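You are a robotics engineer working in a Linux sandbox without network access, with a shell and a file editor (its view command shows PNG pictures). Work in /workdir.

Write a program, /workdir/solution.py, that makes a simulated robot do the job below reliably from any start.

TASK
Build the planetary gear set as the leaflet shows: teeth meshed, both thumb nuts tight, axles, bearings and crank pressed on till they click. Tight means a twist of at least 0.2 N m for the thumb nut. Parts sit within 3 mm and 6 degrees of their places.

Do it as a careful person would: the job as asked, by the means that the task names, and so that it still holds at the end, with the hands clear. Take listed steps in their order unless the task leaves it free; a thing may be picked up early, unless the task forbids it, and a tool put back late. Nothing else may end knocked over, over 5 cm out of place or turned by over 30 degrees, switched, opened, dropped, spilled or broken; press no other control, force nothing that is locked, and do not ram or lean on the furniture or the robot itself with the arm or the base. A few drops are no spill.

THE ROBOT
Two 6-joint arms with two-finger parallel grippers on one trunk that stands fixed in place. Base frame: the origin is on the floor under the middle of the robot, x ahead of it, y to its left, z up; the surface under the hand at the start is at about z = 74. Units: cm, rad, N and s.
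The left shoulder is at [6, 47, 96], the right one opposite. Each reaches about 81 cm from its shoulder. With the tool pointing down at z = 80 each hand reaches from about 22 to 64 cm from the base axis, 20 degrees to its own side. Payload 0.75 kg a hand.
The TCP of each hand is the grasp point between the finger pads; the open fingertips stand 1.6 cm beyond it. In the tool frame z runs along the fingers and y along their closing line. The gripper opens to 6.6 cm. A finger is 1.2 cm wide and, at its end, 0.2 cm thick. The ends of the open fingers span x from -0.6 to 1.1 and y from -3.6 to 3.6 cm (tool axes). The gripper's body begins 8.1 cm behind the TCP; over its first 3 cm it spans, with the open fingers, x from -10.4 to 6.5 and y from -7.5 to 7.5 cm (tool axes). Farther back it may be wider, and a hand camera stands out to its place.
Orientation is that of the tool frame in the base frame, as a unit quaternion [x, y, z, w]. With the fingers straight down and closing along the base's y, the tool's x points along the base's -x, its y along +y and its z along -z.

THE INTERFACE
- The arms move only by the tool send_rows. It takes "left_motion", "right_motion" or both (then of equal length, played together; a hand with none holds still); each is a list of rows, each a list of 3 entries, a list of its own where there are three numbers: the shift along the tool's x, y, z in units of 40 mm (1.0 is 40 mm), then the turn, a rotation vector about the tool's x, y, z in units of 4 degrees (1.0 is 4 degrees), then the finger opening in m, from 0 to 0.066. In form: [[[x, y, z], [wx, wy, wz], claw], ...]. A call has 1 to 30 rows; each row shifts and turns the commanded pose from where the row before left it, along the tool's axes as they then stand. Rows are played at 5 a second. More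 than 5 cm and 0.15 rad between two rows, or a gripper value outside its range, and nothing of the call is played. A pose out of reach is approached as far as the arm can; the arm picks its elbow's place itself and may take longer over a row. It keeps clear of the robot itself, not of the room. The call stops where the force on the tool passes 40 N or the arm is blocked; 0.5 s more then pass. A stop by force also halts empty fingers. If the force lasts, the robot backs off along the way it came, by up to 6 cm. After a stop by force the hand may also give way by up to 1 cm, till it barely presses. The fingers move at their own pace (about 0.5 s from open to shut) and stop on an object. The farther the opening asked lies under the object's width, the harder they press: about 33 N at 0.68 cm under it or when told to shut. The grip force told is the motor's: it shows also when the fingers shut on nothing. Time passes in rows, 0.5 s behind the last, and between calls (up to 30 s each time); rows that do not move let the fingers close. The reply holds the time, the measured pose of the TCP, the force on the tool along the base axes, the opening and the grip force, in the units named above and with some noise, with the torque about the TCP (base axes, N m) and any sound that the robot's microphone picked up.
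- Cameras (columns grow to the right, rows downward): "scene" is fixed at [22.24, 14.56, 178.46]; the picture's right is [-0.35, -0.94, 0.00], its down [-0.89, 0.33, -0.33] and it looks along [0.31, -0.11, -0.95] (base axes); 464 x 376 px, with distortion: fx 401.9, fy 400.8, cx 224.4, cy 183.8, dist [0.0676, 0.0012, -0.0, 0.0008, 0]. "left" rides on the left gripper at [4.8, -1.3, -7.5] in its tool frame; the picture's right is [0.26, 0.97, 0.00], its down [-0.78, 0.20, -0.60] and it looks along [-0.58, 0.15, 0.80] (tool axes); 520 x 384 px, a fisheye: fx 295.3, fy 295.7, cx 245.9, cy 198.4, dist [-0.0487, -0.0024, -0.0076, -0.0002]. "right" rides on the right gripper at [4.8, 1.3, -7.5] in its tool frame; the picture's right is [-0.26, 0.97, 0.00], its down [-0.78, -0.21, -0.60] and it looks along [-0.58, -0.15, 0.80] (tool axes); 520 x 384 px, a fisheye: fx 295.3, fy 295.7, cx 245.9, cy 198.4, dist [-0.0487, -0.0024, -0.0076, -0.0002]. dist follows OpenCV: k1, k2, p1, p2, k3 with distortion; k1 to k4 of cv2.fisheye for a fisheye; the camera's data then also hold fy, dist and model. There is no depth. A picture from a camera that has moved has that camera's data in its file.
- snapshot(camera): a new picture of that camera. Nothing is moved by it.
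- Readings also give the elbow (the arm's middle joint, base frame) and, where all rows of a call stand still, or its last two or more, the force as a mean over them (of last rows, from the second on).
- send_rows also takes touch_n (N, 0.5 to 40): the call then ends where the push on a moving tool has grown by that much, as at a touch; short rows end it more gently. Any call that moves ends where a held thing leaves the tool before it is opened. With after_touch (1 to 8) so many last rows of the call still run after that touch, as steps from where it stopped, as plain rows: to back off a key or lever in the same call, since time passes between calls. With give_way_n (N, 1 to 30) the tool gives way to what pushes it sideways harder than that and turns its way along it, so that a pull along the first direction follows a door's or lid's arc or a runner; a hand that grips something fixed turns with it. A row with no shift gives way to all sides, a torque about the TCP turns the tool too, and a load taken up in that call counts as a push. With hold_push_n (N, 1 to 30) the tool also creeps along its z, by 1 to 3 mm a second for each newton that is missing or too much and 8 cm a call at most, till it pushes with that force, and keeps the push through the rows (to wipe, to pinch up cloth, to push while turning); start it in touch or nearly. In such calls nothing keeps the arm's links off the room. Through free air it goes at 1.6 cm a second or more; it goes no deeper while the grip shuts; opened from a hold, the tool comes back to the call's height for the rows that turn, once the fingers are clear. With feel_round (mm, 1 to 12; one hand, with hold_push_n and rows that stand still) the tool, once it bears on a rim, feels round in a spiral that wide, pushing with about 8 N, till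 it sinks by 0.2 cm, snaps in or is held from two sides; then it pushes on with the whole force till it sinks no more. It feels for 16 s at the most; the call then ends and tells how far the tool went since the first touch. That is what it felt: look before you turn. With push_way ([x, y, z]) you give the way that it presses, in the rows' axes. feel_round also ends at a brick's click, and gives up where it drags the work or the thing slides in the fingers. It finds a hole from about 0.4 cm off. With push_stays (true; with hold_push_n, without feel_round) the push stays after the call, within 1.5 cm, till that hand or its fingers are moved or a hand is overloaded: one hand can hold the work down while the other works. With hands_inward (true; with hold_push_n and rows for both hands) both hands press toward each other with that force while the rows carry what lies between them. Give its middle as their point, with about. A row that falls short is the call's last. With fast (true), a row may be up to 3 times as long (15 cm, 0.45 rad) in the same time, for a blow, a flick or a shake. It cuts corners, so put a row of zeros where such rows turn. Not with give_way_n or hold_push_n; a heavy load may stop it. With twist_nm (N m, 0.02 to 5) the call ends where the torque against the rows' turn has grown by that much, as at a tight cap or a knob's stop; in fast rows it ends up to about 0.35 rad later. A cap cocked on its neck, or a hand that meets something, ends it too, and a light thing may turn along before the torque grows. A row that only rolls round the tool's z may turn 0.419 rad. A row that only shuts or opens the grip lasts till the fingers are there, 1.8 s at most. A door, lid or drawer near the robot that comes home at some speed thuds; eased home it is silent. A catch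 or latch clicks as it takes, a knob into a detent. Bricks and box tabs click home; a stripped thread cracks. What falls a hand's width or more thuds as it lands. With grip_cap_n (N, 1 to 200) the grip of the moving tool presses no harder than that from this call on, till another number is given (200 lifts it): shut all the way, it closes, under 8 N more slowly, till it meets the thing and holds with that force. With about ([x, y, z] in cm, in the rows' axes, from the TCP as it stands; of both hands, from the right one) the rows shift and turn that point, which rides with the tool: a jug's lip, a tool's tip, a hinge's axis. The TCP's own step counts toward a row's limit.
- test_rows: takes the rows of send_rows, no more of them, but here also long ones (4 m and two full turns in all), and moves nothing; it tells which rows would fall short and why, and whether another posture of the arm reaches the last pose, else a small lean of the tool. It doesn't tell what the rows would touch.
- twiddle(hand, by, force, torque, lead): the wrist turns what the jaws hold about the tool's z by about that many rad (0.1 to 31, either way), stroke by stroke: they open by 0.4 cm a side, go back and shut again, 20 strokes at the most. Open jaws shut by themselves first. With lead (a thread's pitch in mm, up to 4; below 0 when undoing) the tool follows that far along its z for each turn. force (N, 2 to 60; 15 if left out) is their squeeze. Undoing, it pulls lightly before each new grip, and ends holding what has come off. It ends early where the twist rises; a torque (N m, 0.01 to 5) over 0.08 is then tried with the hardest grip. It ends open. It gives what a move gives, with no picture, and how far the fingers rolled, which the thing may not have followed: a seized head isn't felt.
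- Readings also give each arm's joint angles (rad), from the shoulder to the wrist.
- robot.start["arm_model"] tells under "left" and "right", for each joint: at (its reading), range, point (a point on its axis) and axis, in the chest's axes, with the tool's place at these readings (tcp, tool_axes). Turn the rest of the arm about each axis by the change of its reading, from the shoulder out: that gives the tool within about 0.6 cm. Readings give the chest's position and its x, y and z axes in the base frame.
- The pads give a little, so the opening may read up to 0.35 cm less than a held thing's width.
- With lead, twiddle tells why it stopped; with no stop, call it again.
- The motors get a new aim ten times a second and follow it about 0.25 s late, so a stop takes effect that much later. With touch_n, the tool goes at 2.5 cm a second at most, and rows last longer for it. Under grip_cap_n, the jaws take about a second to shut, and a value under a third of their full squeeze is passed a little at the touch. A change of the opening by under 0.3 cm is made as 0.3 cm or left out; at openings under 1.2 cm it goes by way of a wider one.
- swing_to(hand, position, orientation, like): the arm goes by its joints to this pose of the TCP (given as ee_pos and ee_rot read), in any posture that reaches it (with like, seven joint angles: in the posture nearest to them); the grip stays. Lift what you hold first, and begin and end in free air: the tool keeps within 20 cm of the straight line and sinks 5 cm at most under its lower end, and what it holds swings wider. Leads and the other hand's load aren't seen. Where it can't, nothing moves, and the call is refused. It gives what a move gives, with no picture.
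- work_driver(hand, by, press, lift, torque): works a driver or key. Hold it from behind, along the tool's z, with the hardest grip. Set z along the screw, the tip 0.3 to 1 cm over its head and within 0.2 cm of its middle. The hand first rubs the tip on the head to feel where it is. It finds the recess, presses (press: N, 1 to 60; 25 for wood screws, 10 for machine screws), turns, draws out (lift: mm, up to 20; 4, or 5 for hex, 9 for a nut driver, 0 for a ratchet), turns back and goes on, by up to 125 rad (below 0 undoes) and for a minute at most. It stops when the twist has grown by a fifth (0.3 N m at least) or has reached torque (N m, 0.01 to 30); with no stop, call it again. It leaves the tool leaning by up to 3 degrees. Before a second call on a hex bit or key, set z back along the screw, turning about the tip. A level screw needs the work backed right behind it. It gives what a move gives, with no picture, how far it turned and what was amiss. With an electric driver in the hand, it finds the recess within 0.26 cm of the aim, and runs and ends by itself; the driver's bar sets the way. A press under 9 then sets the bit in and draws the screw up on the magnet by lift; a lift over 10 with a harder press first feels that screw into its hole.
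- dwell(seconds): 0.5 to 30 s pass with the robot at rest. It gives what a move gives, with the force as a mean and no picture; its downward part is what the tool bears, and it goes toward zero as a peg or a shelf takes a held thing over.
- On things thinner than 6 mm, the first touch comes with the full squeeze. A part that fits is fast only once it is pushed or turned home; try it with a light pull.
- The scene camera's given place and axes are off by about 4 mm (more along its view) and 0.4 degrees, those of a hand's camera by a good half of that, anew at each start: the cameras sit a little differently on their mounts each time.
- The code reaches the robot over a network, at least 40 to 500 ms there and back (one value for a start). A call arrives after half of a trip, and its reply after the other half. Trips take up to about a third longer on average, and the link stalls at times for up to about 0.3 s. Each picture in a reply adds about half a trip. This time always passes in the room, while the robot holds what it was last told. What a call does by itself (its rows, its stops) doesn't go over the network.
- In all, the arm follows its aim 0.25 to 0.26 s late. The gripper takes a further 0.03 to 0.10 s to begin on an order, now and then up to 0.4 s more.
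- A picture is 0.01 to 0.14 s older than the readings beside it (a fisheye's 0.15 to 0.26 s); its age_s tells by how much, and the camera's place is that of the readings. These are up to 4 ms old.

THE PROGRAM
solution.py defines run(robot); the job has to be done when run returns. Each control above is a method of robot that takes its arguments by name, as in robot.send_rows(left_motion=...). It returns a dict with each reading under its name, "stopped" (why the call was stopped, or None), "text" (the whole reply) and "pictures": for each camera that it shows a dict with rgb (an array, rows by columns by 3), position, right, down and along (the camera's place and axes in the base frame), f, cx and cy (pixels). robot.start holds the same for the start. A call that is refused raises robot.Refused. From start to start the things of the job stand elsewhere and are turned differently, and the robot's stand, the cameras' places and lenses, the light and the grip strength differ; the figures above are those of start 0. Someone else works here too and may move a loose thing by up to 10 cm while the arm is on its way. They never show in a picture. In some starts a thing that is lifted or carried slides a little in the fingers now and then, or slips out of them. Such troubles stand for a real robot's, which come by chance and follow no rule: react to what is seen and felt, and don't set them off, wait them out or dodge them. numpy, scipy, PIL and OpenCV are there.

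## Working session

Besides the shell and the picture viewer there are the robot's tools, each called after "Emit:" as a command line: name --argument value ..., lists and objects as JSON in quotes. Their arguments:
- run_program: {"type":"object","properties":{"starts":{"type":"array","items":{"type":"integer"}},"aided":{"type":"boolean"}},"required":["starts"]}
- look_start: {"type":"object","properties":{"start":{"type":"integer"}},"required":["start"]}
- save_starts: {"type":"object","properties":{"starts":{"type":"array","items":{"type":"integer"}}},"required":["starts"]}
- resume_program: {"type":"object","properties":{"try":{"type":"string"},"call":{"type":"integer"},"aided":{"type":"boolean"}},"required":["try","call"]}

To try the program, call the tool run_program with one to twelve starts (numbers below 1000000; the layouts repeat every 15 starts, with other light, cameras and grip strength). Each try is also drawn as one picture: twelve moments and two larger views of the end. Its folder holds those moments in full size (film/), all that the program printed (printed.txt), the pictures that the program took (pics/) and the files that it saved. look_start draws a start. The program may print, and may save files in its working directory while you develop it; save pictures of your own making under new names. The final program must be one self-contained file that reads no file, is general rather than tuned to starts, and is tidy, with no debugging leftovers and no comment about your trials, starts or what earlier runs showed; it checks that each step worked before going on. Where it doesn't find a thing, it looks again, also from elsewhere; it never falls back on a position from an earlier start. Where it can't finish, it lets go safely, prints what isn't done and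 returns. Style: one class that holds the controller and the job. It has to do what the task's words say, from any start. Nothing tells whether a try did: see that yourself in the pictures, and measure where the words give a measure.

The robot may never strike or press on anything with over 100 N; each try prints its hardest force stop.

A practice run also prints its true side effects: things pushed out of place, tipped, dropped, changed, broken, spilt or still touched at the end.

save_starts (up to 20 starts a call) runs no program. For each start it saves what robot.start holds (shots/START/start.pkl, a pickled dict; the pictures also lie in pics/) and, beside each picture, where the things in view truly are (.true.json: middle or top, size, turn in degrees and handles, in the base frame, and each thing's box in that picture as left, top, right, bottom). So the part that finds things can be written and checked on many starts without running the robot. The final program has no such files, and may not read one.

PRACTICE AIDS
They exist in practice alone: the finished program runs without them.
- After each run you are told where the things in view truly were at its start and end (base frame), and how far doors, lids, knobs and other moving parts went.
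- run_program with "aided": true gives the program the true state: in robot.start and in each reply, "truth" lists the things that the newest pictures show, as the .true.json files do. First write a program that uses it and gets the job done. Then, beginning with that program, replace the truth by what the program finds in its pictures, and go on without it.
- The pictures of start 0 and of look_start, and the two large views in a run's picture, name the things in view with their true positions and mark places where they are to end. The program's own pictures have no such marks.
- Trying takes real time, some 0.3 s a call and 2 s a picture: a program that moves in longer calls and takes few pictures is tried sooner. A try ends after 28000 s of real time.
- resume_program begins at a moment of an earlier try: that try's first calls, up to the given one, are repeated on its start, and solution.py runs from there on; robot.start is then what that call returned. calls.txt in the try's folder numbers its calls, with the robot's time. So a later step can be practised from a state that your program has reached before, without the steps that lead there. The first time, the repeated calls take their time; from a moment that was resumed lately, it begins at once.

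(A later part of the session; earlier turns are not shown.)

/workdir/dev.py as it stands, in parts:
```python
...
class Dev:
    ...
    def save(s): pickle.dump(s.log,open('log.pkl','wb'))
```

Emit:
run_program --starts '[129,130,131,132,133,134,135,136,137,138,139,140]'

```text
start 129: the program ran to its end; ended at 2093 s after 1246 calls; force stops 0; side effects: none; picture: runs/047_start129/film.png
truly, at the start (base frame, cm): gear set base middle [60.4, -7.6, 77.9], turned -70.0 degrees; planet gear middle [44.4, 25.5, 75.3], turned -69.0 degrees; planet gear middle [46.7, 33.3, 75.3], turned -91.0 degrees; planet gear middle [56.0, 26.3, 75.3], turned -81.0 degrees; planet gear middle [63.5, 37.9, 75.3], turned -96.0 degrees; ring gear middle [51.3, 14.1, 74.7], turned -90.0 degrees; sun gear middle [63.5, -32.7, 78.5], turned -73.0 degrees; bridge bar middle [70.5, 18.9, 74.5], turned -105.0 degrees; spacer sleeve middle [54.7, -24.7, 75.7], turned -94.0 degrees; spacer sleeve middle [58.7, -24.3, 75.7], turned -74.0 degrees; shaft collar middle [55.7, -41.6, 74.5], turned -55.0 degrees; planet axle middle [67.5, -29.9, 76.3], turned -73.0 degrees; planet axle middle [68.7, -34.0, 76.3], turned -73.0 degrees; planet axle middle [69.9, -38.0, 76.3], turned -73.0 degrees; planet axle middle [71.1, -42.0, 76.3], turned -73.0 degrees; ball bearing middle [65.3, -38.4, 76.5], turned -73.0 degrees
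truly, at the end (base frame, cm): gear set base middle [47.0, -18.6, 77.9], turned -94.0 degrees; planet gear middle [46.8, -22.3, 77.2], turned -170.0 degrees; planet gear middle [50.6, -18.9, 77.2], turned -109.0 degrees; planet gear middle [47.3, -15.1, 77.2], turned -111.0 degrees; planet gear middle [43.4, -18.4, 77.2], turned -141.0 degrees; ring gear middle [47.1, -18.7, 76.5], turned -140.0 degrees; sun gear middle [47.0, -18.6, 79.0], turned -49.0 degrees; bridge bar middle [47.0, -18.7, 79.7], turned 85.0 degrees; spacer sleeve middle [46.4, -26.6, 77.5], turned -91.0 degrees; spacer sleeve middle [47.6, -10.7, 77.5], turned -60.0 degrees; shaft collar middle [47.1, -18.7, 80.9], turned -25.0 degrees; planet axle middle [50.6, -18.9, 76.7], turned -21.0 degrees; planet axle middle [43.4, -18.4, 76.7], turned -87.0 degrees; thumb nut middle [46.4, -26.6, 80.9], turned 113.0 degrees; ball bearing middle [47.0, -18.7, 80.0], turned -53.0 degrees; thumb nut middle [47.6, -10.7, 80.9], turned -135.0 degrees
The gear set is built.

start 130: the program ran to its end; ended at 2252 s after 1358 calls; force stops 0; side effects: none; picture: runs/047_start130/film.png
truly, at the start (base frame, cm): gear set base middle [54.4, -9.2, 77.9], turned -99.0 degrees; planet gear middle [48.1, 25.4, 75.3], turned -103.0 degrees; planet gear middle [58.3, 26.5, 75.3], turned -106.0 degrees; planet gear middle [57.7, 37.6, 75.3], turned -94.0 degrees; ring gear middle [50.1, 13.7, 74.7], turned -87.0 degrees; sun gear middle [62.5, -32.1, 78.5], turned -68.0 degrees; bridge bar middle [69.4, 20.2, 74.5], turned -85.0 degrees; spacer sleeve middle [47.1, -24.8, 75.7], turned -72.0 degrees; spacer sleeve middle [53.5, -33.3, 75.7], turned -71.0 degrees; shaft collar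 middle [48.9, -29.9, 74.5], turned -72.0 degrees; planet axle middle [66.2, -28.9, 76.3], turned -68.0 degrees; planet axle middle [67.8, -32.8, 76.3], turned -68.0 degrees; planet axle middle [69.4, -36.7, 76.3], turned -68.0 degrees; planet axle middle [71.0, -40.6, 76.3], turned -68.0 degrees; ball bearing middle [64.8, -37.6, 76.5], turned -68.0 degrees; thumb nut middle [51.5, -25.2, 74.7], turned -87.0 degrees
truly, at the end (base frame, cm): gear set base middle [47.1, -15.5, 77.9], turned -91.0 degrees; planet gear middle [47.1, -19.1, 77.2], turned -111.0 degrees; planet gear middle [50.7, -15.5, 77.2], turned -142.0 degrees; planet gear middle [47.1, -11.9, 77.2], turned -142.0 degrees; planet gear middle [43.5, -15.5, 77.2], turned -141.0 degrees; ring gear middle [47.2, -15.6, 76.5], turned -126.0 degrees; sun gear middle [47.1, -15.5, 79.0], turned -35.0 degrees; bridge bar middle [47.2, -15.5, 79.7], turned 89.0 degrees; spacer sleeve middle [47.1, -23.5, 77.5], turned -75.0 degrees; spacer sleeve middle [47.2, -7.6, 77.5], turned -35.0 degrees; planet axle middle [50.7, -15.6, 76.7], turned -68.0 degrees; planet axle middle [43.5, -15.5, 76.7], turned 10.0 degrees; thumb nut middle [47.2, -7.5, 80.9], turned -76.0 degrees; ball bearing middle [47.2, -15.5, 80.0], turned -37.0 degrees; thumb nut middle [47.1, -23.5, 80.9], turned -88.0 degrees; crank wheel middle [47.1, -15.5, 82.7], turned -78.0 degrees
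Trying again: the bridge isn't where it was.
The gear set is built.

start 131: the program ran to its end; ended at 2131 s after 1341 calls; force stops 0; side effects: none; picture: runs/047_start131/film.png
truly, at the start (base frame, cm): gear set base middle [59.9, -7.7, 77.9], turned -81.0 degrees; planet gear middle [48.6, 26.3, 75.3], turned -96.0 degrees; planet gear middle [46.8, 34.3, 75.3], turned -110.0 degrees; planet gear middle [60.8, 22.3, 75.3], turned -79.0 degrees; planet gear middle [60.4, 31.9, 75.3], turned -66.0 degrees; ring gear middle [49.3, 14.0, 74.7], turned -95.0 degrees; sun gear middle [65.0, -25.0, 78.5], turned -103.0 degrees; bridge bar middle [68.6, 15.9, 74.5], turned -92.0 degrees; spacer sleeve middle [42.7, -21.9, 75.7], turned -88.0 degrees; spacer sleeve middle [45.8, -26.2, 75.7], turned -122.0 degrees; shaft collar middle [63.4, -42.7, 74.5], turned -79.0 degrees; planet axle middle [69.8, -24.5, 76.3], turned -103.0 degrees; planet axle middle [68.9, -28.6, 76.3], turned -103.0 degrees; planet axle middle [68.0, -32.7, 76.3], turned -103.0 degrees; planet axle middle [67.0, -36.8, 76.3], turned -103.0 degrees; ball bearing middle [63.7, -30.8, 76.5], turned -103.0 degrees
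truly, at the end (base frame, cm): gear set base middle [47.6, -19.3, 77.9], turned -96.0 degrees; planet gear middle [47.3, -22.9, 77.2], turned -108.0 degrees; planet gear middle [51.2, -19.7, 77.2], turned -168.0 degrees; planet gear middle [48.1, -15.8, 77.2], turned -108.0 degrees; planet gear middle [44.1, -18.9, 77.2], turned -108.0 degrees; ring gear middle [47.7, -19.2, 76.5], turned -140.0 degrees; sun gear middle [47.6, -19.3, 79.0], turned -57.0 degrees; bridge bar middle [47.6, -19.3, 79.7], turned 84.0 degrees; spacer sleeve middle [48.5, -11.3, 77.5], turned -70.0 degrees; spacer sleeve middle [46.8, -27.2, 77.5], turned -133.0 degrees; planet axle middle [44.1, -19.0, 76.7], turned -27.0 degrees; planet axle middle [51.2, -19.7, 76.7], turned -73.0 degrees; ball bearing middle [47.6, -19.3, 80.0], turned -84.0 degrees; thumb nut middle [48.5, -11.4, 80.9], turned -130.0 degrees; thumb nut middle [46.8, -27.3, 80.9], turned -172.0 degrees; crank wheel middle [47.6, -19.3, 82.7], turned -60.0 degrees
Trying again: the planet isn't where it was.
The gear set is built.

start 132: the program ran to its end; ended at 2017 s after 1273 calls; force stops 0; side effects: none; picture: runs/047_start132/film.png
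truly, at the start (base frame, cm): gear set base middle [62.9, -8.4, 77.9], turned -116.0 degrees; planet gear middle [43.3, 27.4, 75.3], turned -102.0 degrees; planet gear middle [46.5, 34.4, 75.3], turned -60.0 degrees; planet gear middle [55.5, 24.1, 75.3], turned -90.0 degrees; planet gear middle [61.9, 35.3, 75.3], turned -46.0 degrees; ring gear middle [48.3, 12.9, 74.7], turned -96.0 degrees; sun gear middle [62.8, -32.2, 78.5], turned -67.0 degrees; bridge bar middle [70.5, 15.8, 74.5], turned -73.0 degrees; spacer sleeve middle [54.0, -24.7, 75.7], turned -77.0 degrees; spacer sleeve middle [53.9, -32.4, 75.7], turned -96.0 degrees; shaft collar middle [50.4, -32.2, 74.5], turned -99.0 degrees; planet axle middle [66.5, -29.0, 76.3], turned -67.0 degrees; planet axle middle [68.1, -32.9, 76.3], turned -67.0 degrees; planet axle middle [69.7, -36.8, 76.3], turned -67.0 degrees; planet axle middle [71.3, -40.7, 76.3], turned -67.0 degrees; ball bearing middle [65.1, -37.7, 76.5], turned -67.0 degrees
truly, at the end (base frame, cm): gear set base middle [45.0, -19.4, 77.9], turned -93.0 degrees; planet gear middle [44.8, -23.0, 77.2], turned -104.0 degrees; planet gear middle [48.6, -19.7, 77.2], turned -103.0 degrees; planet gear middle [45.2, -15.8, 77.2], turned -132.0 degrees; planet gear middle [41.4, -19.2, 77.2], turned -104.0 degrees; ring gear middle [44.9, -19.3, 76.5], turned -47.0 degrees; sun gear middle [45.0, -19.4, 79.0], turned -83.0 degrees; bridge bar middle [45.0, -19.4, 79.7], turned 86.0 degrees; spacer sleeve middle [45.5, -11.4, 77.5], turned -59.0 degrees; spacer sleeve middle [44.5, -27.4, 77.5], turned -86.0 degrees; planet axle middle [48.6, -19.6, 76.7], turned -72.0 degrees; planet axle middle [41.4, -19.2, 76.7], turned 4.0 degrees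; thumb nut middle [44.5, -27.4, 80.9], turned 104.0 degrees; ball bearing middle [45.0, -19.4, 80.0], turned -43.0 degrees; thumb nut middle [45.5, -11.4, 80.9], turned -128.0 degrees; crank wheel middle [45.0, -19.4, 82.7], turned -13.0 degrees
The gear set is built.

start 133: the program ran to its end; ended at 2011 s after 1334 calls; force stops 0; side effects: none; picture: runs/047_start133/film.png
truly, at the start (base frame, cm): gear set base middle [55.8, -9.4, 77.9], turned -120.0 degrees; planet gear middle [47.2, 25.4, 75.3], turned -105.0 degrees; planet gear middle [46.0, 35.3, 75.3], turned -116.0 degrees; planet gear middle [60.4, 25.7, 75.3], turned -82.0 degrees; planet gear middle [69.7, 33.8, 75.3], turned -62.0 degrees; ring gear middle [50.6, 13.4, 74.7], turned -98.0 degrees; sun gear middle [62.0, -28.1, 78.5], turned -94.0 degrees; bridge bar middle [67.1, 18.3, 74.5], turned -83.0 degrees; spacer sleeve middle [53.5, -24.9, 75.7], turned -72.0 degrees; spacer sleeve middle [48.5, -24.1, 75.7], turned -105.0 degrees; shaft collar middle [52.1, -42.3, 74.5], turned -84.0 degrees; planet axle middle [66.6, -26.9, 76.3], turned -94.0 degrees; planet axle middle [66.4, -31.1, 76.3], turned -94.0 degrees; planet axle middle [66.1, -35.3, 76.3], turned -94.0 degrees; planet axle middle [65.9, -39.5, 76.3], turned -94.0 degrees; ball bearing middle [61.6, -34.1, 76.5], turned -94.0 degrees
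truly, at the end (base frame, cm): gear set base middle [49.1, -24.1, 77.9], turned -109.0 degrees; planet gear middle [48.0, -27.5, 77.2], turned -127.0 degrees; planet gear middle [52.5, -25.3, 77.2], turned 174.0 degrees; planet gear middle [50.3, -20.7, 77.2], turned -126.0 degrees; planet gear middle [45.7, -22.9, 77.2], turned -127.0 degrees; ring gear middle [49.2, -24.1, 76.5], turned -104.0 degrees; sun gear middle [49.1, -24.1, 79.0], turned -92.0 degrees; bridge bar middle [49.1, -24.1, 79.7], turned 70.0 degrees; spacer sleeve middle [51.8, -16.6, 77.5], turned -69.0 degrees; spacer sleeve middle [46.4, -31.7, 77.5], turned -106.0 degrees; planet axle middle [45.7, -22.9, 76.7], turned -31.0 degrees; ball bearing middle [49.1, -24.1, 80.0], turned -70.0 degrees; thumb nut middle [51.8, -16.6, 80.9], turned -77.0 degrees; thumb nut middle [46.5, -31.6, 80.9], turned 151.0 degrees; crank wheel middle [49.1, -24.1, 82.7], turned -73.0 degrees; crank grip middle [49.6, -25.7, 84.5], turned -52.0 degrees
Trying again: the axle doesn't go onto its seat.
Trying again: the crank isn't where it was.
The gear set is built.

start 134: the program ran to its end; ended at 1932 s after 1331 calls; force stops 0; side effects: none; picture: runs/047_start134/film.png
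truly, at the start (base frame, cm): gear set base middle [62.1, -8.7, 77.9], turned -99.0 degrees; planet gear middle [47.0, 25.5, 75.3], turned -84.0 degrees; planet gear middle [47.9, 37.6, 75.3], turned -83.0 degrees; planet gear middle [64.5, 29.5, 75.3], turned -58.0 degrees; planet gear middle [61.1, 36.7, 75.3], turned -94.0 degrees; ring gear middle [55.3, 11.7, 74.7], turned -95.0 degrees; sun gear middle [64.5, -30.4, 78.5], turned -107.0 degrees; bridge bar middle [69.4, 15.5, 74.5], turned -99.0 degrees; spacer sleeve middle [42.8, -12.9, 75.7], turned -128.0 degrees; spacer sleeve middle [46.4, -28.0, 75.7], turned -112.0 degrees; shaft collar middle [45.7, -33.1, 74.5], turned -96.0 degrees; planet axle middle [69.4, -30.3, 76.3], turned -107.0 degrees; planet axle middle [68.1, -34.4, 76.3], turned -107.0 degrees; planet axle middle [66.9, -38.4, 76.3], turned -107.0 degrees; planet axle middle [65.7, -42.4, 76.3], turned -107.0 degrees; ball bearing middle [62.8, -36.2, 76.5], turned -107.0 degrees
truly, at the end (base frame, cm): gear set base middle [47.8, -18.3, 77.9], turned -96.0 degrees; planet gear middle [47.4, -21.9, 77.2], turned -171.0 degrees; planet gear middle [48.2, -14.7, 77.2], turned -139.0 degrees; planet gear middle [51.4, -18.7, 77.2], turned -110.0 degrees; planet gear middle [44.2, -17.9, 77.2], turned -141.0 degrees; ring gear middle [47.7, -18.3, 76.5], turned -91.0 degrees; sun gear middle [47.8, -18.3, 79.0], turned -80.0 degrees; bridge bar middle [47.8, -18.3, 79.7], turned 84.0 degrees; spacer sleeve middle [48.7, -10.3, 77.5], turned -133.0 degrees; spacer sleeve middle [47.0, -26.2, 77.5], turned -111.0 degrees; planet axle middle [44.2, -17.9, 76.7], turned -108.0 degrees; planet axle middle [51.4, -18.7, 76.7], turned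 -146.0 degrees; ball bearing middle [47.8, -18.3, 80.0], turned -90.0 degrees; thumb nut middle [46.9, -26.3, 80.9], turned -116.0 degrees; thumb nut middle [48.7, -10.3, 80.9], turned -127.0 degrees; crank wheel middle [47.8, -18.3, 82.7], turned -63.0 degrees
The gear set is built.

start 135: the program ran to its end; ended at 2249 s after 1301 calls; force stops 0; side effects: none; picture: runs/047_start135/film.png
truly, at the start (base frame, cm): gear set base middle [58.7, -8.9, 77.9], turned -60.0 degrees; planet gear middle [44.9, 14.8, 75.3], turned -82.0 degrees; planet gear middle [43.2, 23.9, 75.3], turned -72.0 degrees; planet gear middle [60.1, 24.6, 75.3], turned -102.0 degrees; planet gear middle [54.9, 37.5, 75.3], turned -48.0 degrees; ring gear middle [56.4, 13.2, 74.7], turned -96.0 degrees; sun gear middle [64.1, -28.7, 78.5], turned -84.0 degrees; bridge bar middle [67.9, 15.6, 74.5], turned -85.0 degrees; spacer sleeve middle [54.2, -23.6, 75.7], turned -95.0 degrees; spacer sleeve middle [57.1, -32.4, 75.7], turned -118.0 degrees; shaft collar middle [52.6, -39.9, 74.5], turned -119.0 degrees; planet axle middle [68.5, -26.7, 76.3], turned -84.0 degrees; planet axle middle [68.9, -30.9, 76.3], turned -84.0 degrees; planet axle middle [69.3, -35.1, 76.3], turned -84.0 degrees; planet axle middle [69.8, -39.2, 76.3], turned -84.0 degrees; ball bearing middle [64.7, -34.6, 76.5], turned -84.0 degrees
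truly, at the end (base frame, cm): gear set base middle [48.4, -19.4, 77.9], turned -95.0 degrees; planet gear middle [48.1, -23.0, 77.2], turned -87.0 degrees; planet gear middle [48.7, -15.8, 77.2], turned -88.0 degrees; planet gear middle [52.0, -19.7, 77.2], turned -149.0 degrees; planet gear middle [44.8, -19.2, 77.2], turned -116.0 degrees; ring gear middle [48.4, -19.5, 76.5], turned -71.0 degrees; sun gear middle [48.4, -19.4, 79.0], turned -99.0 degrees; bridge bar middle [48.4, -19.4, 79.7], turned 85.0 degrees; spacer sleeve middle [47.8, -27.3, 77.5], turned -96.0 degrees; spacer sleeve middle [49.1, -11.4, 77.5], turned -107.0 degrees; planet axle middle [44.8, -19.1, 76.7], turned -24.0 degrees; planet axle middle [52.0, -19.7, 76.7], turned -85.0 degrees; ball bearing middle [48.4, -19.4, 80.0], turned -78.0 degrees; thumb nut middle [49.0, -11.4, 80.9], turned -108.0 degrees; thumb nut middle [47.8, -27.4, 80.9], turned 121.0 degrees; crank wheel middle [48.4, -19.4, 82.7], turned -69.0 degrees
Trying again: the bridge isn't where it was.
Trying again: the knob slipped out of the fingers.
The gear set is built.

start 136: the program ran to its end; ended at 2081 s after 1395 calls; force stops 0; side effects: none; picture: runs/047_start136/film.png
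truly, at the start (base frame, cm): gear set base middle [61.7, -6.9, 77.9], turned -81.0 degrees; planet gear middle [45.5, 25.7, 75.3], turned -106.0 degrees; planet gear middle [50.9, 34.3, 75.3], turned -84.0 degrees; planet gear middle [57.3, 25.4, 75.3], turned -86.0 degrees; planet gear middle [66.2, 37.0, 75.3], turned -80.0 degrees; ring gear middle [53.0, 14.3, 74.7], turned -93.0 degrees; sun gear middle [62.2, -31.6, 78.5], turned -72.0 degrees; bridge bar middle [67.3, 16.5, 74.5], turned -71.0 degrees; spacer sleeve middle [50.7, -19.6, 75.7], turned -90.0 degrees; spacer sleeve middle [58.2, -22.9, 75.7], turned -61.0 degrees; shaft collar middle [55.1, -34.2, 74.5], turned -66.0 degrees; planet axle middle [66.1, -28.8, 76.3], turned -72.0 degrees; planet axle middle [67.4, -32.7, 76.3], turned -72.0 degrees; planet axle middle [68.7, -36.7, 76.3], turned -72.0 degrees; planet axle middle [70.0, -40.7, 76.3], turned -72.0 degrees; ball bearing middle [64.1, -37.3, 76.5], turned -72.0 degrees
truly, at the end (base frame, cm): gear set base middle [45.9, -19.8, 77.9], turned -94.0 degrees; planet gear middle [45.6, -23.4, 77.2], turned -106.0 degrees; planet gear middle [49.5, -20.0, 77.2], turned -133.0 degrees; planet gear middle [46.1, -16.2, 77.2], turned -133.0 degrees; planet gear middle [42.3, -19.5, 77.2], turned -136.0 degrees; ring gear middle [45.9, -19.7, 76.5], turned -67.0 degrees; sun gear middle [45.9, -19.8, 79.0], turned -84.0 degrees; bridge bar middle [45.9, -19.8, 79.7], turned 86.0 degrees; spacer sleeve middle [45.3, -27.8, 77.5], turned -88.0 degrees; spacer sleeve middle [46.4, -11.8, 77.5], turned -49.0 degrees; planet axle middle [49.5, -20.0, 76.7], turned -34.0 degrees; planet axle middle [42.3, -19.5, 76.7], turned -82.0 degrees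; thumb nut middle [45.3, -27.8, 80.9], turned 80.0 degrees; ball bearing middle [45.9, -19.8, 80.0], turned -41.0 degrees; thumb nut middle [46.4, -11.8, 80.9], turned 48.0 degrees; crank wheel middle [45.9, -19.8, 82.7], turned -66.0 degrees
Trying again: the planet isn't where it was.
Trying again: the plate isn't where it was.
Trying again: the plate isn't where it was.
The gear set is built.

start 137: the program ran to its end; ended at 1929 s after 1163 calls; force stops 0; side effects: none; picture: runs/047_start137/film.png
truly, at the start (base frame, cm): gear set base middle [50.0, -13.8, 77.9], turned -110.0 degrees; planet gear middle [37.4, 21.2, 75.3], turned -95.0 degrees; planet gear middle [45.0, 30.6, 75.3], turned -100.0 degrees; planet gear middle [47.0, 20.1, 75.3], turned -78.0 degrees; planet gear middle [52.9, 29.1, 75.3], turned -85.0 degrees; ring gear middle [49.7, 7.8, 74.7], turned -100.0 degrees; sun gear middle [61.5, -37.0, 78.5], turned -102.0 degrees; bridge bar middle [64.1, 15.4, 74.5], turned -81.0 degrees; spacer sleeve middle [63.4, -18.9, 75.7], turned -90.0 degrees; spacer sleeve middle [52.9, -38.1, 75.7], turned -95.0 degrees; shaft collar middle [46.3, -31.9, 74.5], turned -112.0 degrees; planet axle middle [66.3, -36.5, 76.3], turned -102.0 degrees; planet axle middle [65.4, -40.6, 76.3], turned -102.0 degrees; planet axle middle [64.6, -44.7, 76.3], turned -102.0 degrees; planet axle middle [63.8, -48.8, 76.3], turned -102.0 degrees; ball bearing middle [60.3, -42.9, 76.5], turned -102.0 degrees
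truly, at the end (base frame, cm): gear set base middle [46.5, -16.2, 77.9], turned -101.0 degrees; planet gear middle [45.8, -19.8, 77.2], turned -149.0 degrees; planet gear middle [50.0, -16.9, 77.2], turned -180.0 degrees; planet gear middle [47.2, -12.7, 77.2], turned -121.0 degrees; planet gear middle [43.0, -15.6, 77.2], turned -149.0 degrees; ring gear middle [46.5, -16.3, 76.5], turned -67.0 degrees; sun gear middle [46.5, -16.2, 79.0], turned -80.0 degrees; bridge bar middle [46.5, -16.2, 79.7], turned 78.0 degrees; spacer sleeve middle [48.1, -8.4, 77.5], turned -67.0 degrees; spacer sleeve middle [44.9, -24.1, 77.5], turned -79.0 degrees; planet axle middle [43.0, -15.5, 76.7], turned -68.0 degrees; planet axle middle [50.0, -16.9, 76.7], turned -114.0 degrees; ball bearing middle [46.5, -16.2, 80.0], turned -69.0 degrees; thumb nut middle [48.1, -8.4, 80.9], turned -111.0 degrees; thumb nut middle [44.9, -24.1, 80.9], turned -171.0 degrees; crank wheel middle [46.5, -16.2, 82.7], turned -49.0 degrees
Trying again: the planet isn't where it was.
Trying again: a place of the bridge is out of reach.
The gear set is built.

start 138: the program ran to its end; ended at 2050 s after 1378 calls; force stops 0; side effects: none; picture: runs/047_start138/film.png
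truly, at the start (base frame, cm): gear set base middle [61.7, -6.6, 77.9], turned -82.0 degrees; planet gear middle [47.1, 25.0, 75.3], turned -87.0 degrees; planet gear middle [48.4, 37.0, 75.3], turned -115.0 degrees; planet gear middle [57.6, 26.9, 75.3], turned -86.0 degrees; planet gear middle [57.0, 38.3, 75.3], turned -91.0 degrees; ring gear middle [50.8, 13.2, 74.7], turned -95.0 degrees; sun gear middle [64.1, -25.6, 78.5], turned -98.0 degrees; bridge bar middle [68.0, 20.9, 74.5], turned -92.0 degrees; spacer sleeve middle [57.1, -25.2, 75.7], turned -107.0 degrees; spacer sleeve middle [47.3, -23.2, 75.7], turned -69.0 degrees; shaft collar middle [42.8, -31.8, 74.5], turned -94.0 degrees; planet axle middle [68.9, -24.8, 76.3], turned -98.0 degrees; planet axle middle [68.3, -28.9, 76.3], turned -98.0 degrees; planet axle middle [67.7, -33.1, 76.3], turned -98.0 degrees; planet axle middle [67.2, -37.2, 76.3], turned -98.0 degrees; ball bearing middle [63.3, -31.6, 76.5], turned -98.0 degrees
truly, at the end (base frame, cm): gear set base middle [45.7, -19.1, 77.9], turned -91.0 degrees; planet gear middle [45.6, -22.7, 77.2], turned -105.0 degrees; planet gear middle [49.2, -19.1, 77.2], turned -164.0 degrees; planet gear middle [45.7, -15.5, 77.2], turned -135.0 degrees; planet gear middle [42.1, -19.1, 77.2], turned -136.0 degrees; ring gear middle [45.6, -19.0, 76.5], turned -55.0 degrees; sun gear middle [45.7, -19.1, 79.0], turned -74.0 degrees; bridge bar middle [45.7, -19.1, 79.7], turned 89.0 degrees; spacer sleeve middle [45.6, -27.1, 77.5], turned -103.0 degrees; spacer sleeve middle [45.8, -11.1, 77.5], turned -61.0 degrees; planet axle middle [42.1, -19.1, 76.7], turned -37.0 degrees; planet axle middle [49.3, -19.2, 76.7], turned -146.0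 degrees; ball bearing middle [45.7, -19.1, 80.0], turned -87.0 degrees; thumb nut middle [45.6, -27.1, 80.9], turned -78.0 degrees; thumb nut middle [45.7, -11.1, 80.9], turned 70.0 degrees; crank wheel middle [45.7, -19.1, 82.7], turned -47.0 degrees
Trying again: the ring isn't home.
Trying again: the plate isn't where it was.
The gear set is built.

start 139: the program ran to its end; ended at 1845 s after 1291 calls; force stops 0; side effects: none; picture: runs/047_start139/film.png
truly, at the start (base frame, cm): gear set base middle [62.6, -7.3, 77.9], turned -72.0 degrees; planet gear middle [46.7, 24.9, 75.3], turned -102.0 degrees; planet gear middle [46.6, 35.1, 75.3], turned -56.0 degrees; planet gear middle [57.9, 24.9, 75.3], turned -68.0 degrees; planet gear middle [57.8, 33.2, 75.3], turned -70.0 degrees; ring gear middle [51.6, 13.7, 74.7], turned -94.0 degrees; sun gear middle [62.0, -30.4, 78.5], turned -65.0 degrees; bridge bar middle [67.8, 17.8, 74.5], turned -101.0 degrees; spacer sleeve middle [51.8, -25.2, 75.7], turned -102.0 degrees; spacer sleeve middle [54.5, -33.5, 75.7], turned -120.0 degrees; shaft collar middle [44.5, -32.3, 74.5], turned -103.0 degrees; planet axle middle [65.6, -27.1, 76.3], turned -65.0 degrees; planet axle middle [67.3, -30.9, 76.3], turned -65.0 degrees; planet axle middle [69.1, -34.7, 76.3], turned -65.0 degrees; planet axle middle [70.9, -38.5, 76.3], turned -65.0 degrees; ball bearing middle [64.6, -35.8, 76.5], turned -65.0 degrees
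truly, at the end (base frame, cm): gear set base middle [50.1, -18.4, 77.9], turned -63.0 degrees; planet gear middle [51.8, -21.6, 77.2], turned -161.0 degrees; planet gear middle [53.3, -16.7, 77.2], turned -104.0 degrees; planet gear middle [48.4, -15.2, 77.2], turned -103.0 degrees; planet gear middle [46.9, -20.1, 77.2], turned -135.0 degrees; ring gear middle [50.2, -18.3, 76.5], turned -116.0 degrees; sun gear middle [50.1, -18.3, 79.0], turned -21.0 degrees; bridge bar middle [50.1, -18.3, 79.7], turned 117.0 degrees; spacer sleeve middle [53.8, -25.5, 77.5], turned -88.0 degrees; spacer sleeve middle [46.3, -11.3, 77.5], turned -95.0 degrees; planet axle middle [46.9, -20.0, 76.7], turned -72.0 degrees; thumb nut middle [46.4, -11.3, 80.9], turned -119.0 degrees; ball bearing middle [50.1, -18.3, 80.0], turned -33.0 degrees; thumb nut middle [53.8, -25.5, 80.9], turned -95.0 degrees; crank wheel middle [50.1, -18.3, 82.7], turned -31.0 degrees; crank grip middle [51.5, -19.2, 84.5], turned -71.0 degrees
Trying again: the sleeve isn't where it was.
Trying again: the plate isn't where it was.
The gear set is built.

start 140: the program ran to its end; ended at 2351 s after 1352 calls; force stops 0; side effects: none; picture: runs/047_start140/film.png
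truly, at the start (base frame, cm): gear set base middle [57.0, -7.3, 77.9], turned -87.0 degrees; planet gear middle [48.6, 26.4, 75.3], turned -91.0 degrees; planet gear middle [46.9, 35.1, 75.3], turned -102.0 degrees; planet gear middle [59.2, 24.9, 75.3], turned -96.0 degrees; planet gear middle [60.8, 33.6, 75.3], turned -53.0 degrees; ring gear middle [52.0, 12.2, 74.7], turned -97.0 degrees; sun gear middle [62.8, -34.5, 78.5], turned -75.0 degrees; bridge bar middle [65.1, 15.4, 74.5], turned -88.0 degrees; spacer sleeve middle [45.7, -15.0, 75.7], turned -90.0 degrees; spacer sleeve middle [57.4, -24.8, 75.7], turned -111.0 degrees; shaft collar middle [48.1, -37.0, 74.5], turned -64.0 degrees; planet axle middle [66.9, -31.8, 76.3], turned -75.0 degrees; planet axle middle [68.0, -35.9, 76.3], turned -75.0 degrees; planet axle middle [69.1, -39.9, 76.3], turned -75.0 degrees; planet axle middle [70.2, -44.0, 76.3], turned -75.0 degrees; ball bearing middle [64.4, -40.2, 76.5], turned -75.0 degrees
truly, at the end (base frame, cm): gear set base middle [46.7, -19.0, 77.9], turned -90.0 degrees; planet gear middle [46.7, -22.6, 77.2], turned -98.0 degrees; planet gear middle [50.3, -19.0, 77.2], turned -158.0 degrees; planet gear middle [46.7, -15.4, 77.2], turned -129.0 degrees; planet gear middle [43.1, -19.0, 77.2], turned -96.0 degrees; ring gear middle [46.7, -19.0, 76.5], turned -163.0 degrees; sun gear middle [46.7, -19.0, 79.0], turned -85.0 degrees; bridge bar middle [46.7, -19.0, 79.7], turned 90.0 degrees; spacer sleeve middle [46.7, -27.0, 77.5], turned -117.0 degrees; spacer sleeve middle [46.7, -11.0, 77.5], turned -96.0 degrees; planet axle middle [50.3, -19.0, 76.7], turned -57.0 degrees; planet axle middle [43.1, -19.0, 76.7], turned -72.0 degrees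; thumb nut middle [46.7, -27.0, 80.9], turned 127.0 degrees; ball bearing middle [46.7, -19.0, 80.0], turned -55.0 degrees; thumb nut middle [46.7, -11.0, 80.9], turned -108.0 degrees; crank wheel middle [46.7, -19.0, 82.7], turned -33.0 degrees
Trying again: the plate isn't where it was.
Trying again: the knob slipped out of the fingers.
The gear set is built.
```

```bash
cd /workdir; cmp solution.py final_047.py && echo same; wc -l solution.py; ls runs | grep 047; ls runs/047_start135 | head -20; ls runs/047_start135/film; ls runs/047_start135/pics | tail -5
```

```text
same
2172 solution.py
047_start129
047_start130
047_start131
047_start132
047_start133
047_start134
047_start135
047_start136
047_start137
047_start138
047_start139
047_start140
calls.txt
film
film.png
pics
printed.txt
solution.py
00_0s.png
01_44s.png
02_96s.png
03_214s.png
04_340s.png
05_528s.png
06_723s.png
07_895s.png
08_1103s.png
09_1508s.png
10_1856s.png
11_2249s.png
984_right.png
987_right.json
987_right.png
997_right.json
997_right.png
```

View /workdir/runs/047_start135/film.png

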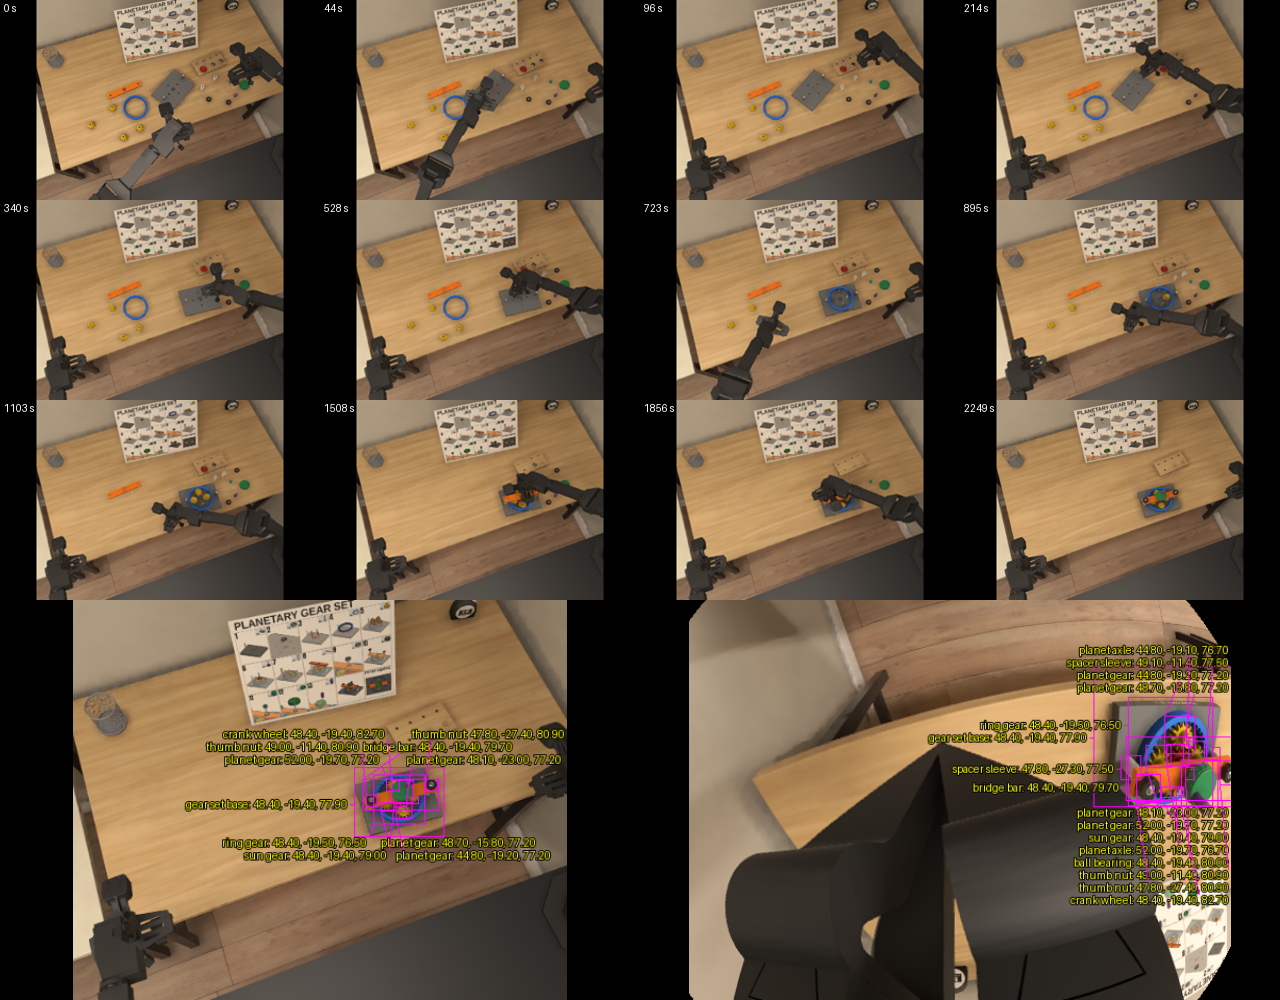

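```bash
cd /workdir; cat runs/047_start135/printed.txt | tail -40; tail -20 runs/047_start135/calls.txt | cut -c1-250; python3 -c "
from PIL import Image
import glob
for f in sorted(glob.glob('runs/047_start135/film/*'))[-1:]+['runs/047_start135/film.png']: print(f, Image.open(f).size)"
```

```text
Trying again: the bridge isn't where it was.
Trying again: the knob slipped out of the fingers.
The gear set is built.
1282 2215.2 s send_rows
1283 2217.0 s send_rows
1284 2218.2 s send_rows
1285 2220.3 s send_rows
1286 2222.3 s send_rows
1287 2223.5 s send_rows
1288 2225.4 s send_rows
1289 2226.9 s send_rows
1290 2228.0 s send_rows
1291 2228.3 s snapshot
1292 2229.6 s send_rows
1293 2231.2 s send_rows
1294 2232.8 s send_rows
1295 2234.5 s send_rows
1296 2236.5 s send_rows
1297 2238.5 s send_rows
1298 2240.6 s send_rows
1299 2242.6 s send_rows
1300 2244.0 s send_rows
1301 2248.7 s send_rows
runs/047_start135/film/11_2249s.png (640, 400)
runs/047_start135/film.png (1280, 1000)
```

```bash
cd /workdir; cat > /tmp/mont047.py <<'E'
from PIL import Image, ImageDraw
import glob,re,os
W,H=520,384
for part,rng in enumerate([range(129,135),range(135,141)]):
    M=Image.new('RGB',(W*3,H*2))
    for i,s in enumerate(rng):
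        fs=[f for f in glob.glob(f'runs/047_start{s}/pics/*.png') if not f.endswith('scene.png')]
        fs.sort(key=lambda f:int(os.path.basename(f).split('_')[0]))
        n=sum(1 for _ in open(f'runs/047_start{s}/calls.txt'))
        print(s,fs[-1],n)
        im=Image.open(fs[-1]).convert('RGB'); ImageDraw.Draw(im).text((4,4),f'{s} {os.path.basename(fs[-1])} of {n}',fill=(255,255,0))
        M.paste(im,((i%3)*W,(i//3)*H))
    M.save(f'/tmp/end047_{part}.png')
M=Image.new('RGB',(4*390,3*300))
for i,s in enumerate(range(129,141)):
    f=sorted(glob.glob(f'runs/047_start{s}/film/*'))[-1]
    im=Image.open(f).convert('RGB').crop((70,0,570,400)).resize((390,300),Image.LANCZOS)
    ImageDraw.Draw(im).text((4,4),str(s),fill=(255,0,0)); M.paste(im,((i%4)*390,(i//4)*300))
M.save('/tmp/end047_scene.png')
E
python3 /tmp/mont047.py; grep -n "knob" solution.py | head -50
```

```text
129 runs/047_start129/pics/1304_right.png 1246
130 runs/047_start130/pics/1417_right.png 1358
131 runs/047_start131/pics/1402_right.png 1341
132 runs/047_start132/pics/1330_right.png 1273
133 runs/047_start133/pics/1389_right.png 1334
134 runs/047_start134/pics/1387_right.png 1331
135 runs/047_start135/pics/1360_right.png 1301
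136 runs/047_start136/pics/1452_right.png 1395
137 runs/047_start137/pics/1222_right.png 1163
138 runs/047_start138/pics/1435_right.png 1378
139 runs/047_start139/pics/1347_right.png 1291
140 runs/047_start140/pics/1411_right.png 1352
242:         ("crank", 7.5 * UP, SHAFT_TOP), ("knob", 9.1 * UP, 9.9)]
244:PRESSED = ("bearing", "axle", "crank", "knob")
246:FACES = {"bearing": (1.35, 0.7), "axle": (0.0, 1.32), "planet": (1.2, 2.6), "crank": (0.0, 1.6), "knob": (0.0, 2.8)}
251:PLAY = {"bearing": 0.5, "axle": 0.7, "crank": 0.9, "knob": 0.8, "nut": 1.2, "sun": 0.15}
257:KIT = {"plate": 1, "ring": 1, "bridge": 1, "sun": 1, "crank": 1, "planet": 4, "knob": 1, "collar": 1, "nut": 2,
260:SMALL = ("crank", "knob", "collar", "nut", "sleeve")
268:         "crank": (0.55, 5.25), "knob": (1.7, 1.5), "post": (3.3, 0.8)}
273:PLAYING = ("ring", "planet", "sun", "nut", "knob")
275:LEANS = {"axle": (95,), "sleeve": (90,), "knob": (90,), "collar": (90,), "nut": (90, 180), "bearing": (25, 90),
312:    "knob": shape("purple", [([circle(0.7)], 0.05, 1.3), ([circle(0.77)], 1.3, 2.55), ([circle(0.6)], 2.55, 2.8)]),
1826:        A miss turns the knob's peg away, and it shifts an axle in the fingers; so these get one try.
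1831:        for attempt in range(1 if kind in ("knob", "axle") else 3):
1945:    def find_peg(self, knob):
1946:        """Gives the foot of the crank's peg on the plate, as seen from its own side with the knob out of the way."""
1948:        if knob.frame[2, 3] > crank.frame[2, 3]:
1949:            self.fetch(knob, knob.frame)
1982:            self.press_home(hand, 0 if kind == "knob" else 17, part.held[:3, 3])
1992:        Axles and the knob are checked by their click alone, other pressed parts by their click and a look.
1999:        if kind == "knob" and not part.fast:
2015:        if kind in ("axle", "knob"):
2024:        at = np.r_[self.on_plate(part.frame)[:2, 3], seat[2]] if kind in ("ring", "knob") else seat
```

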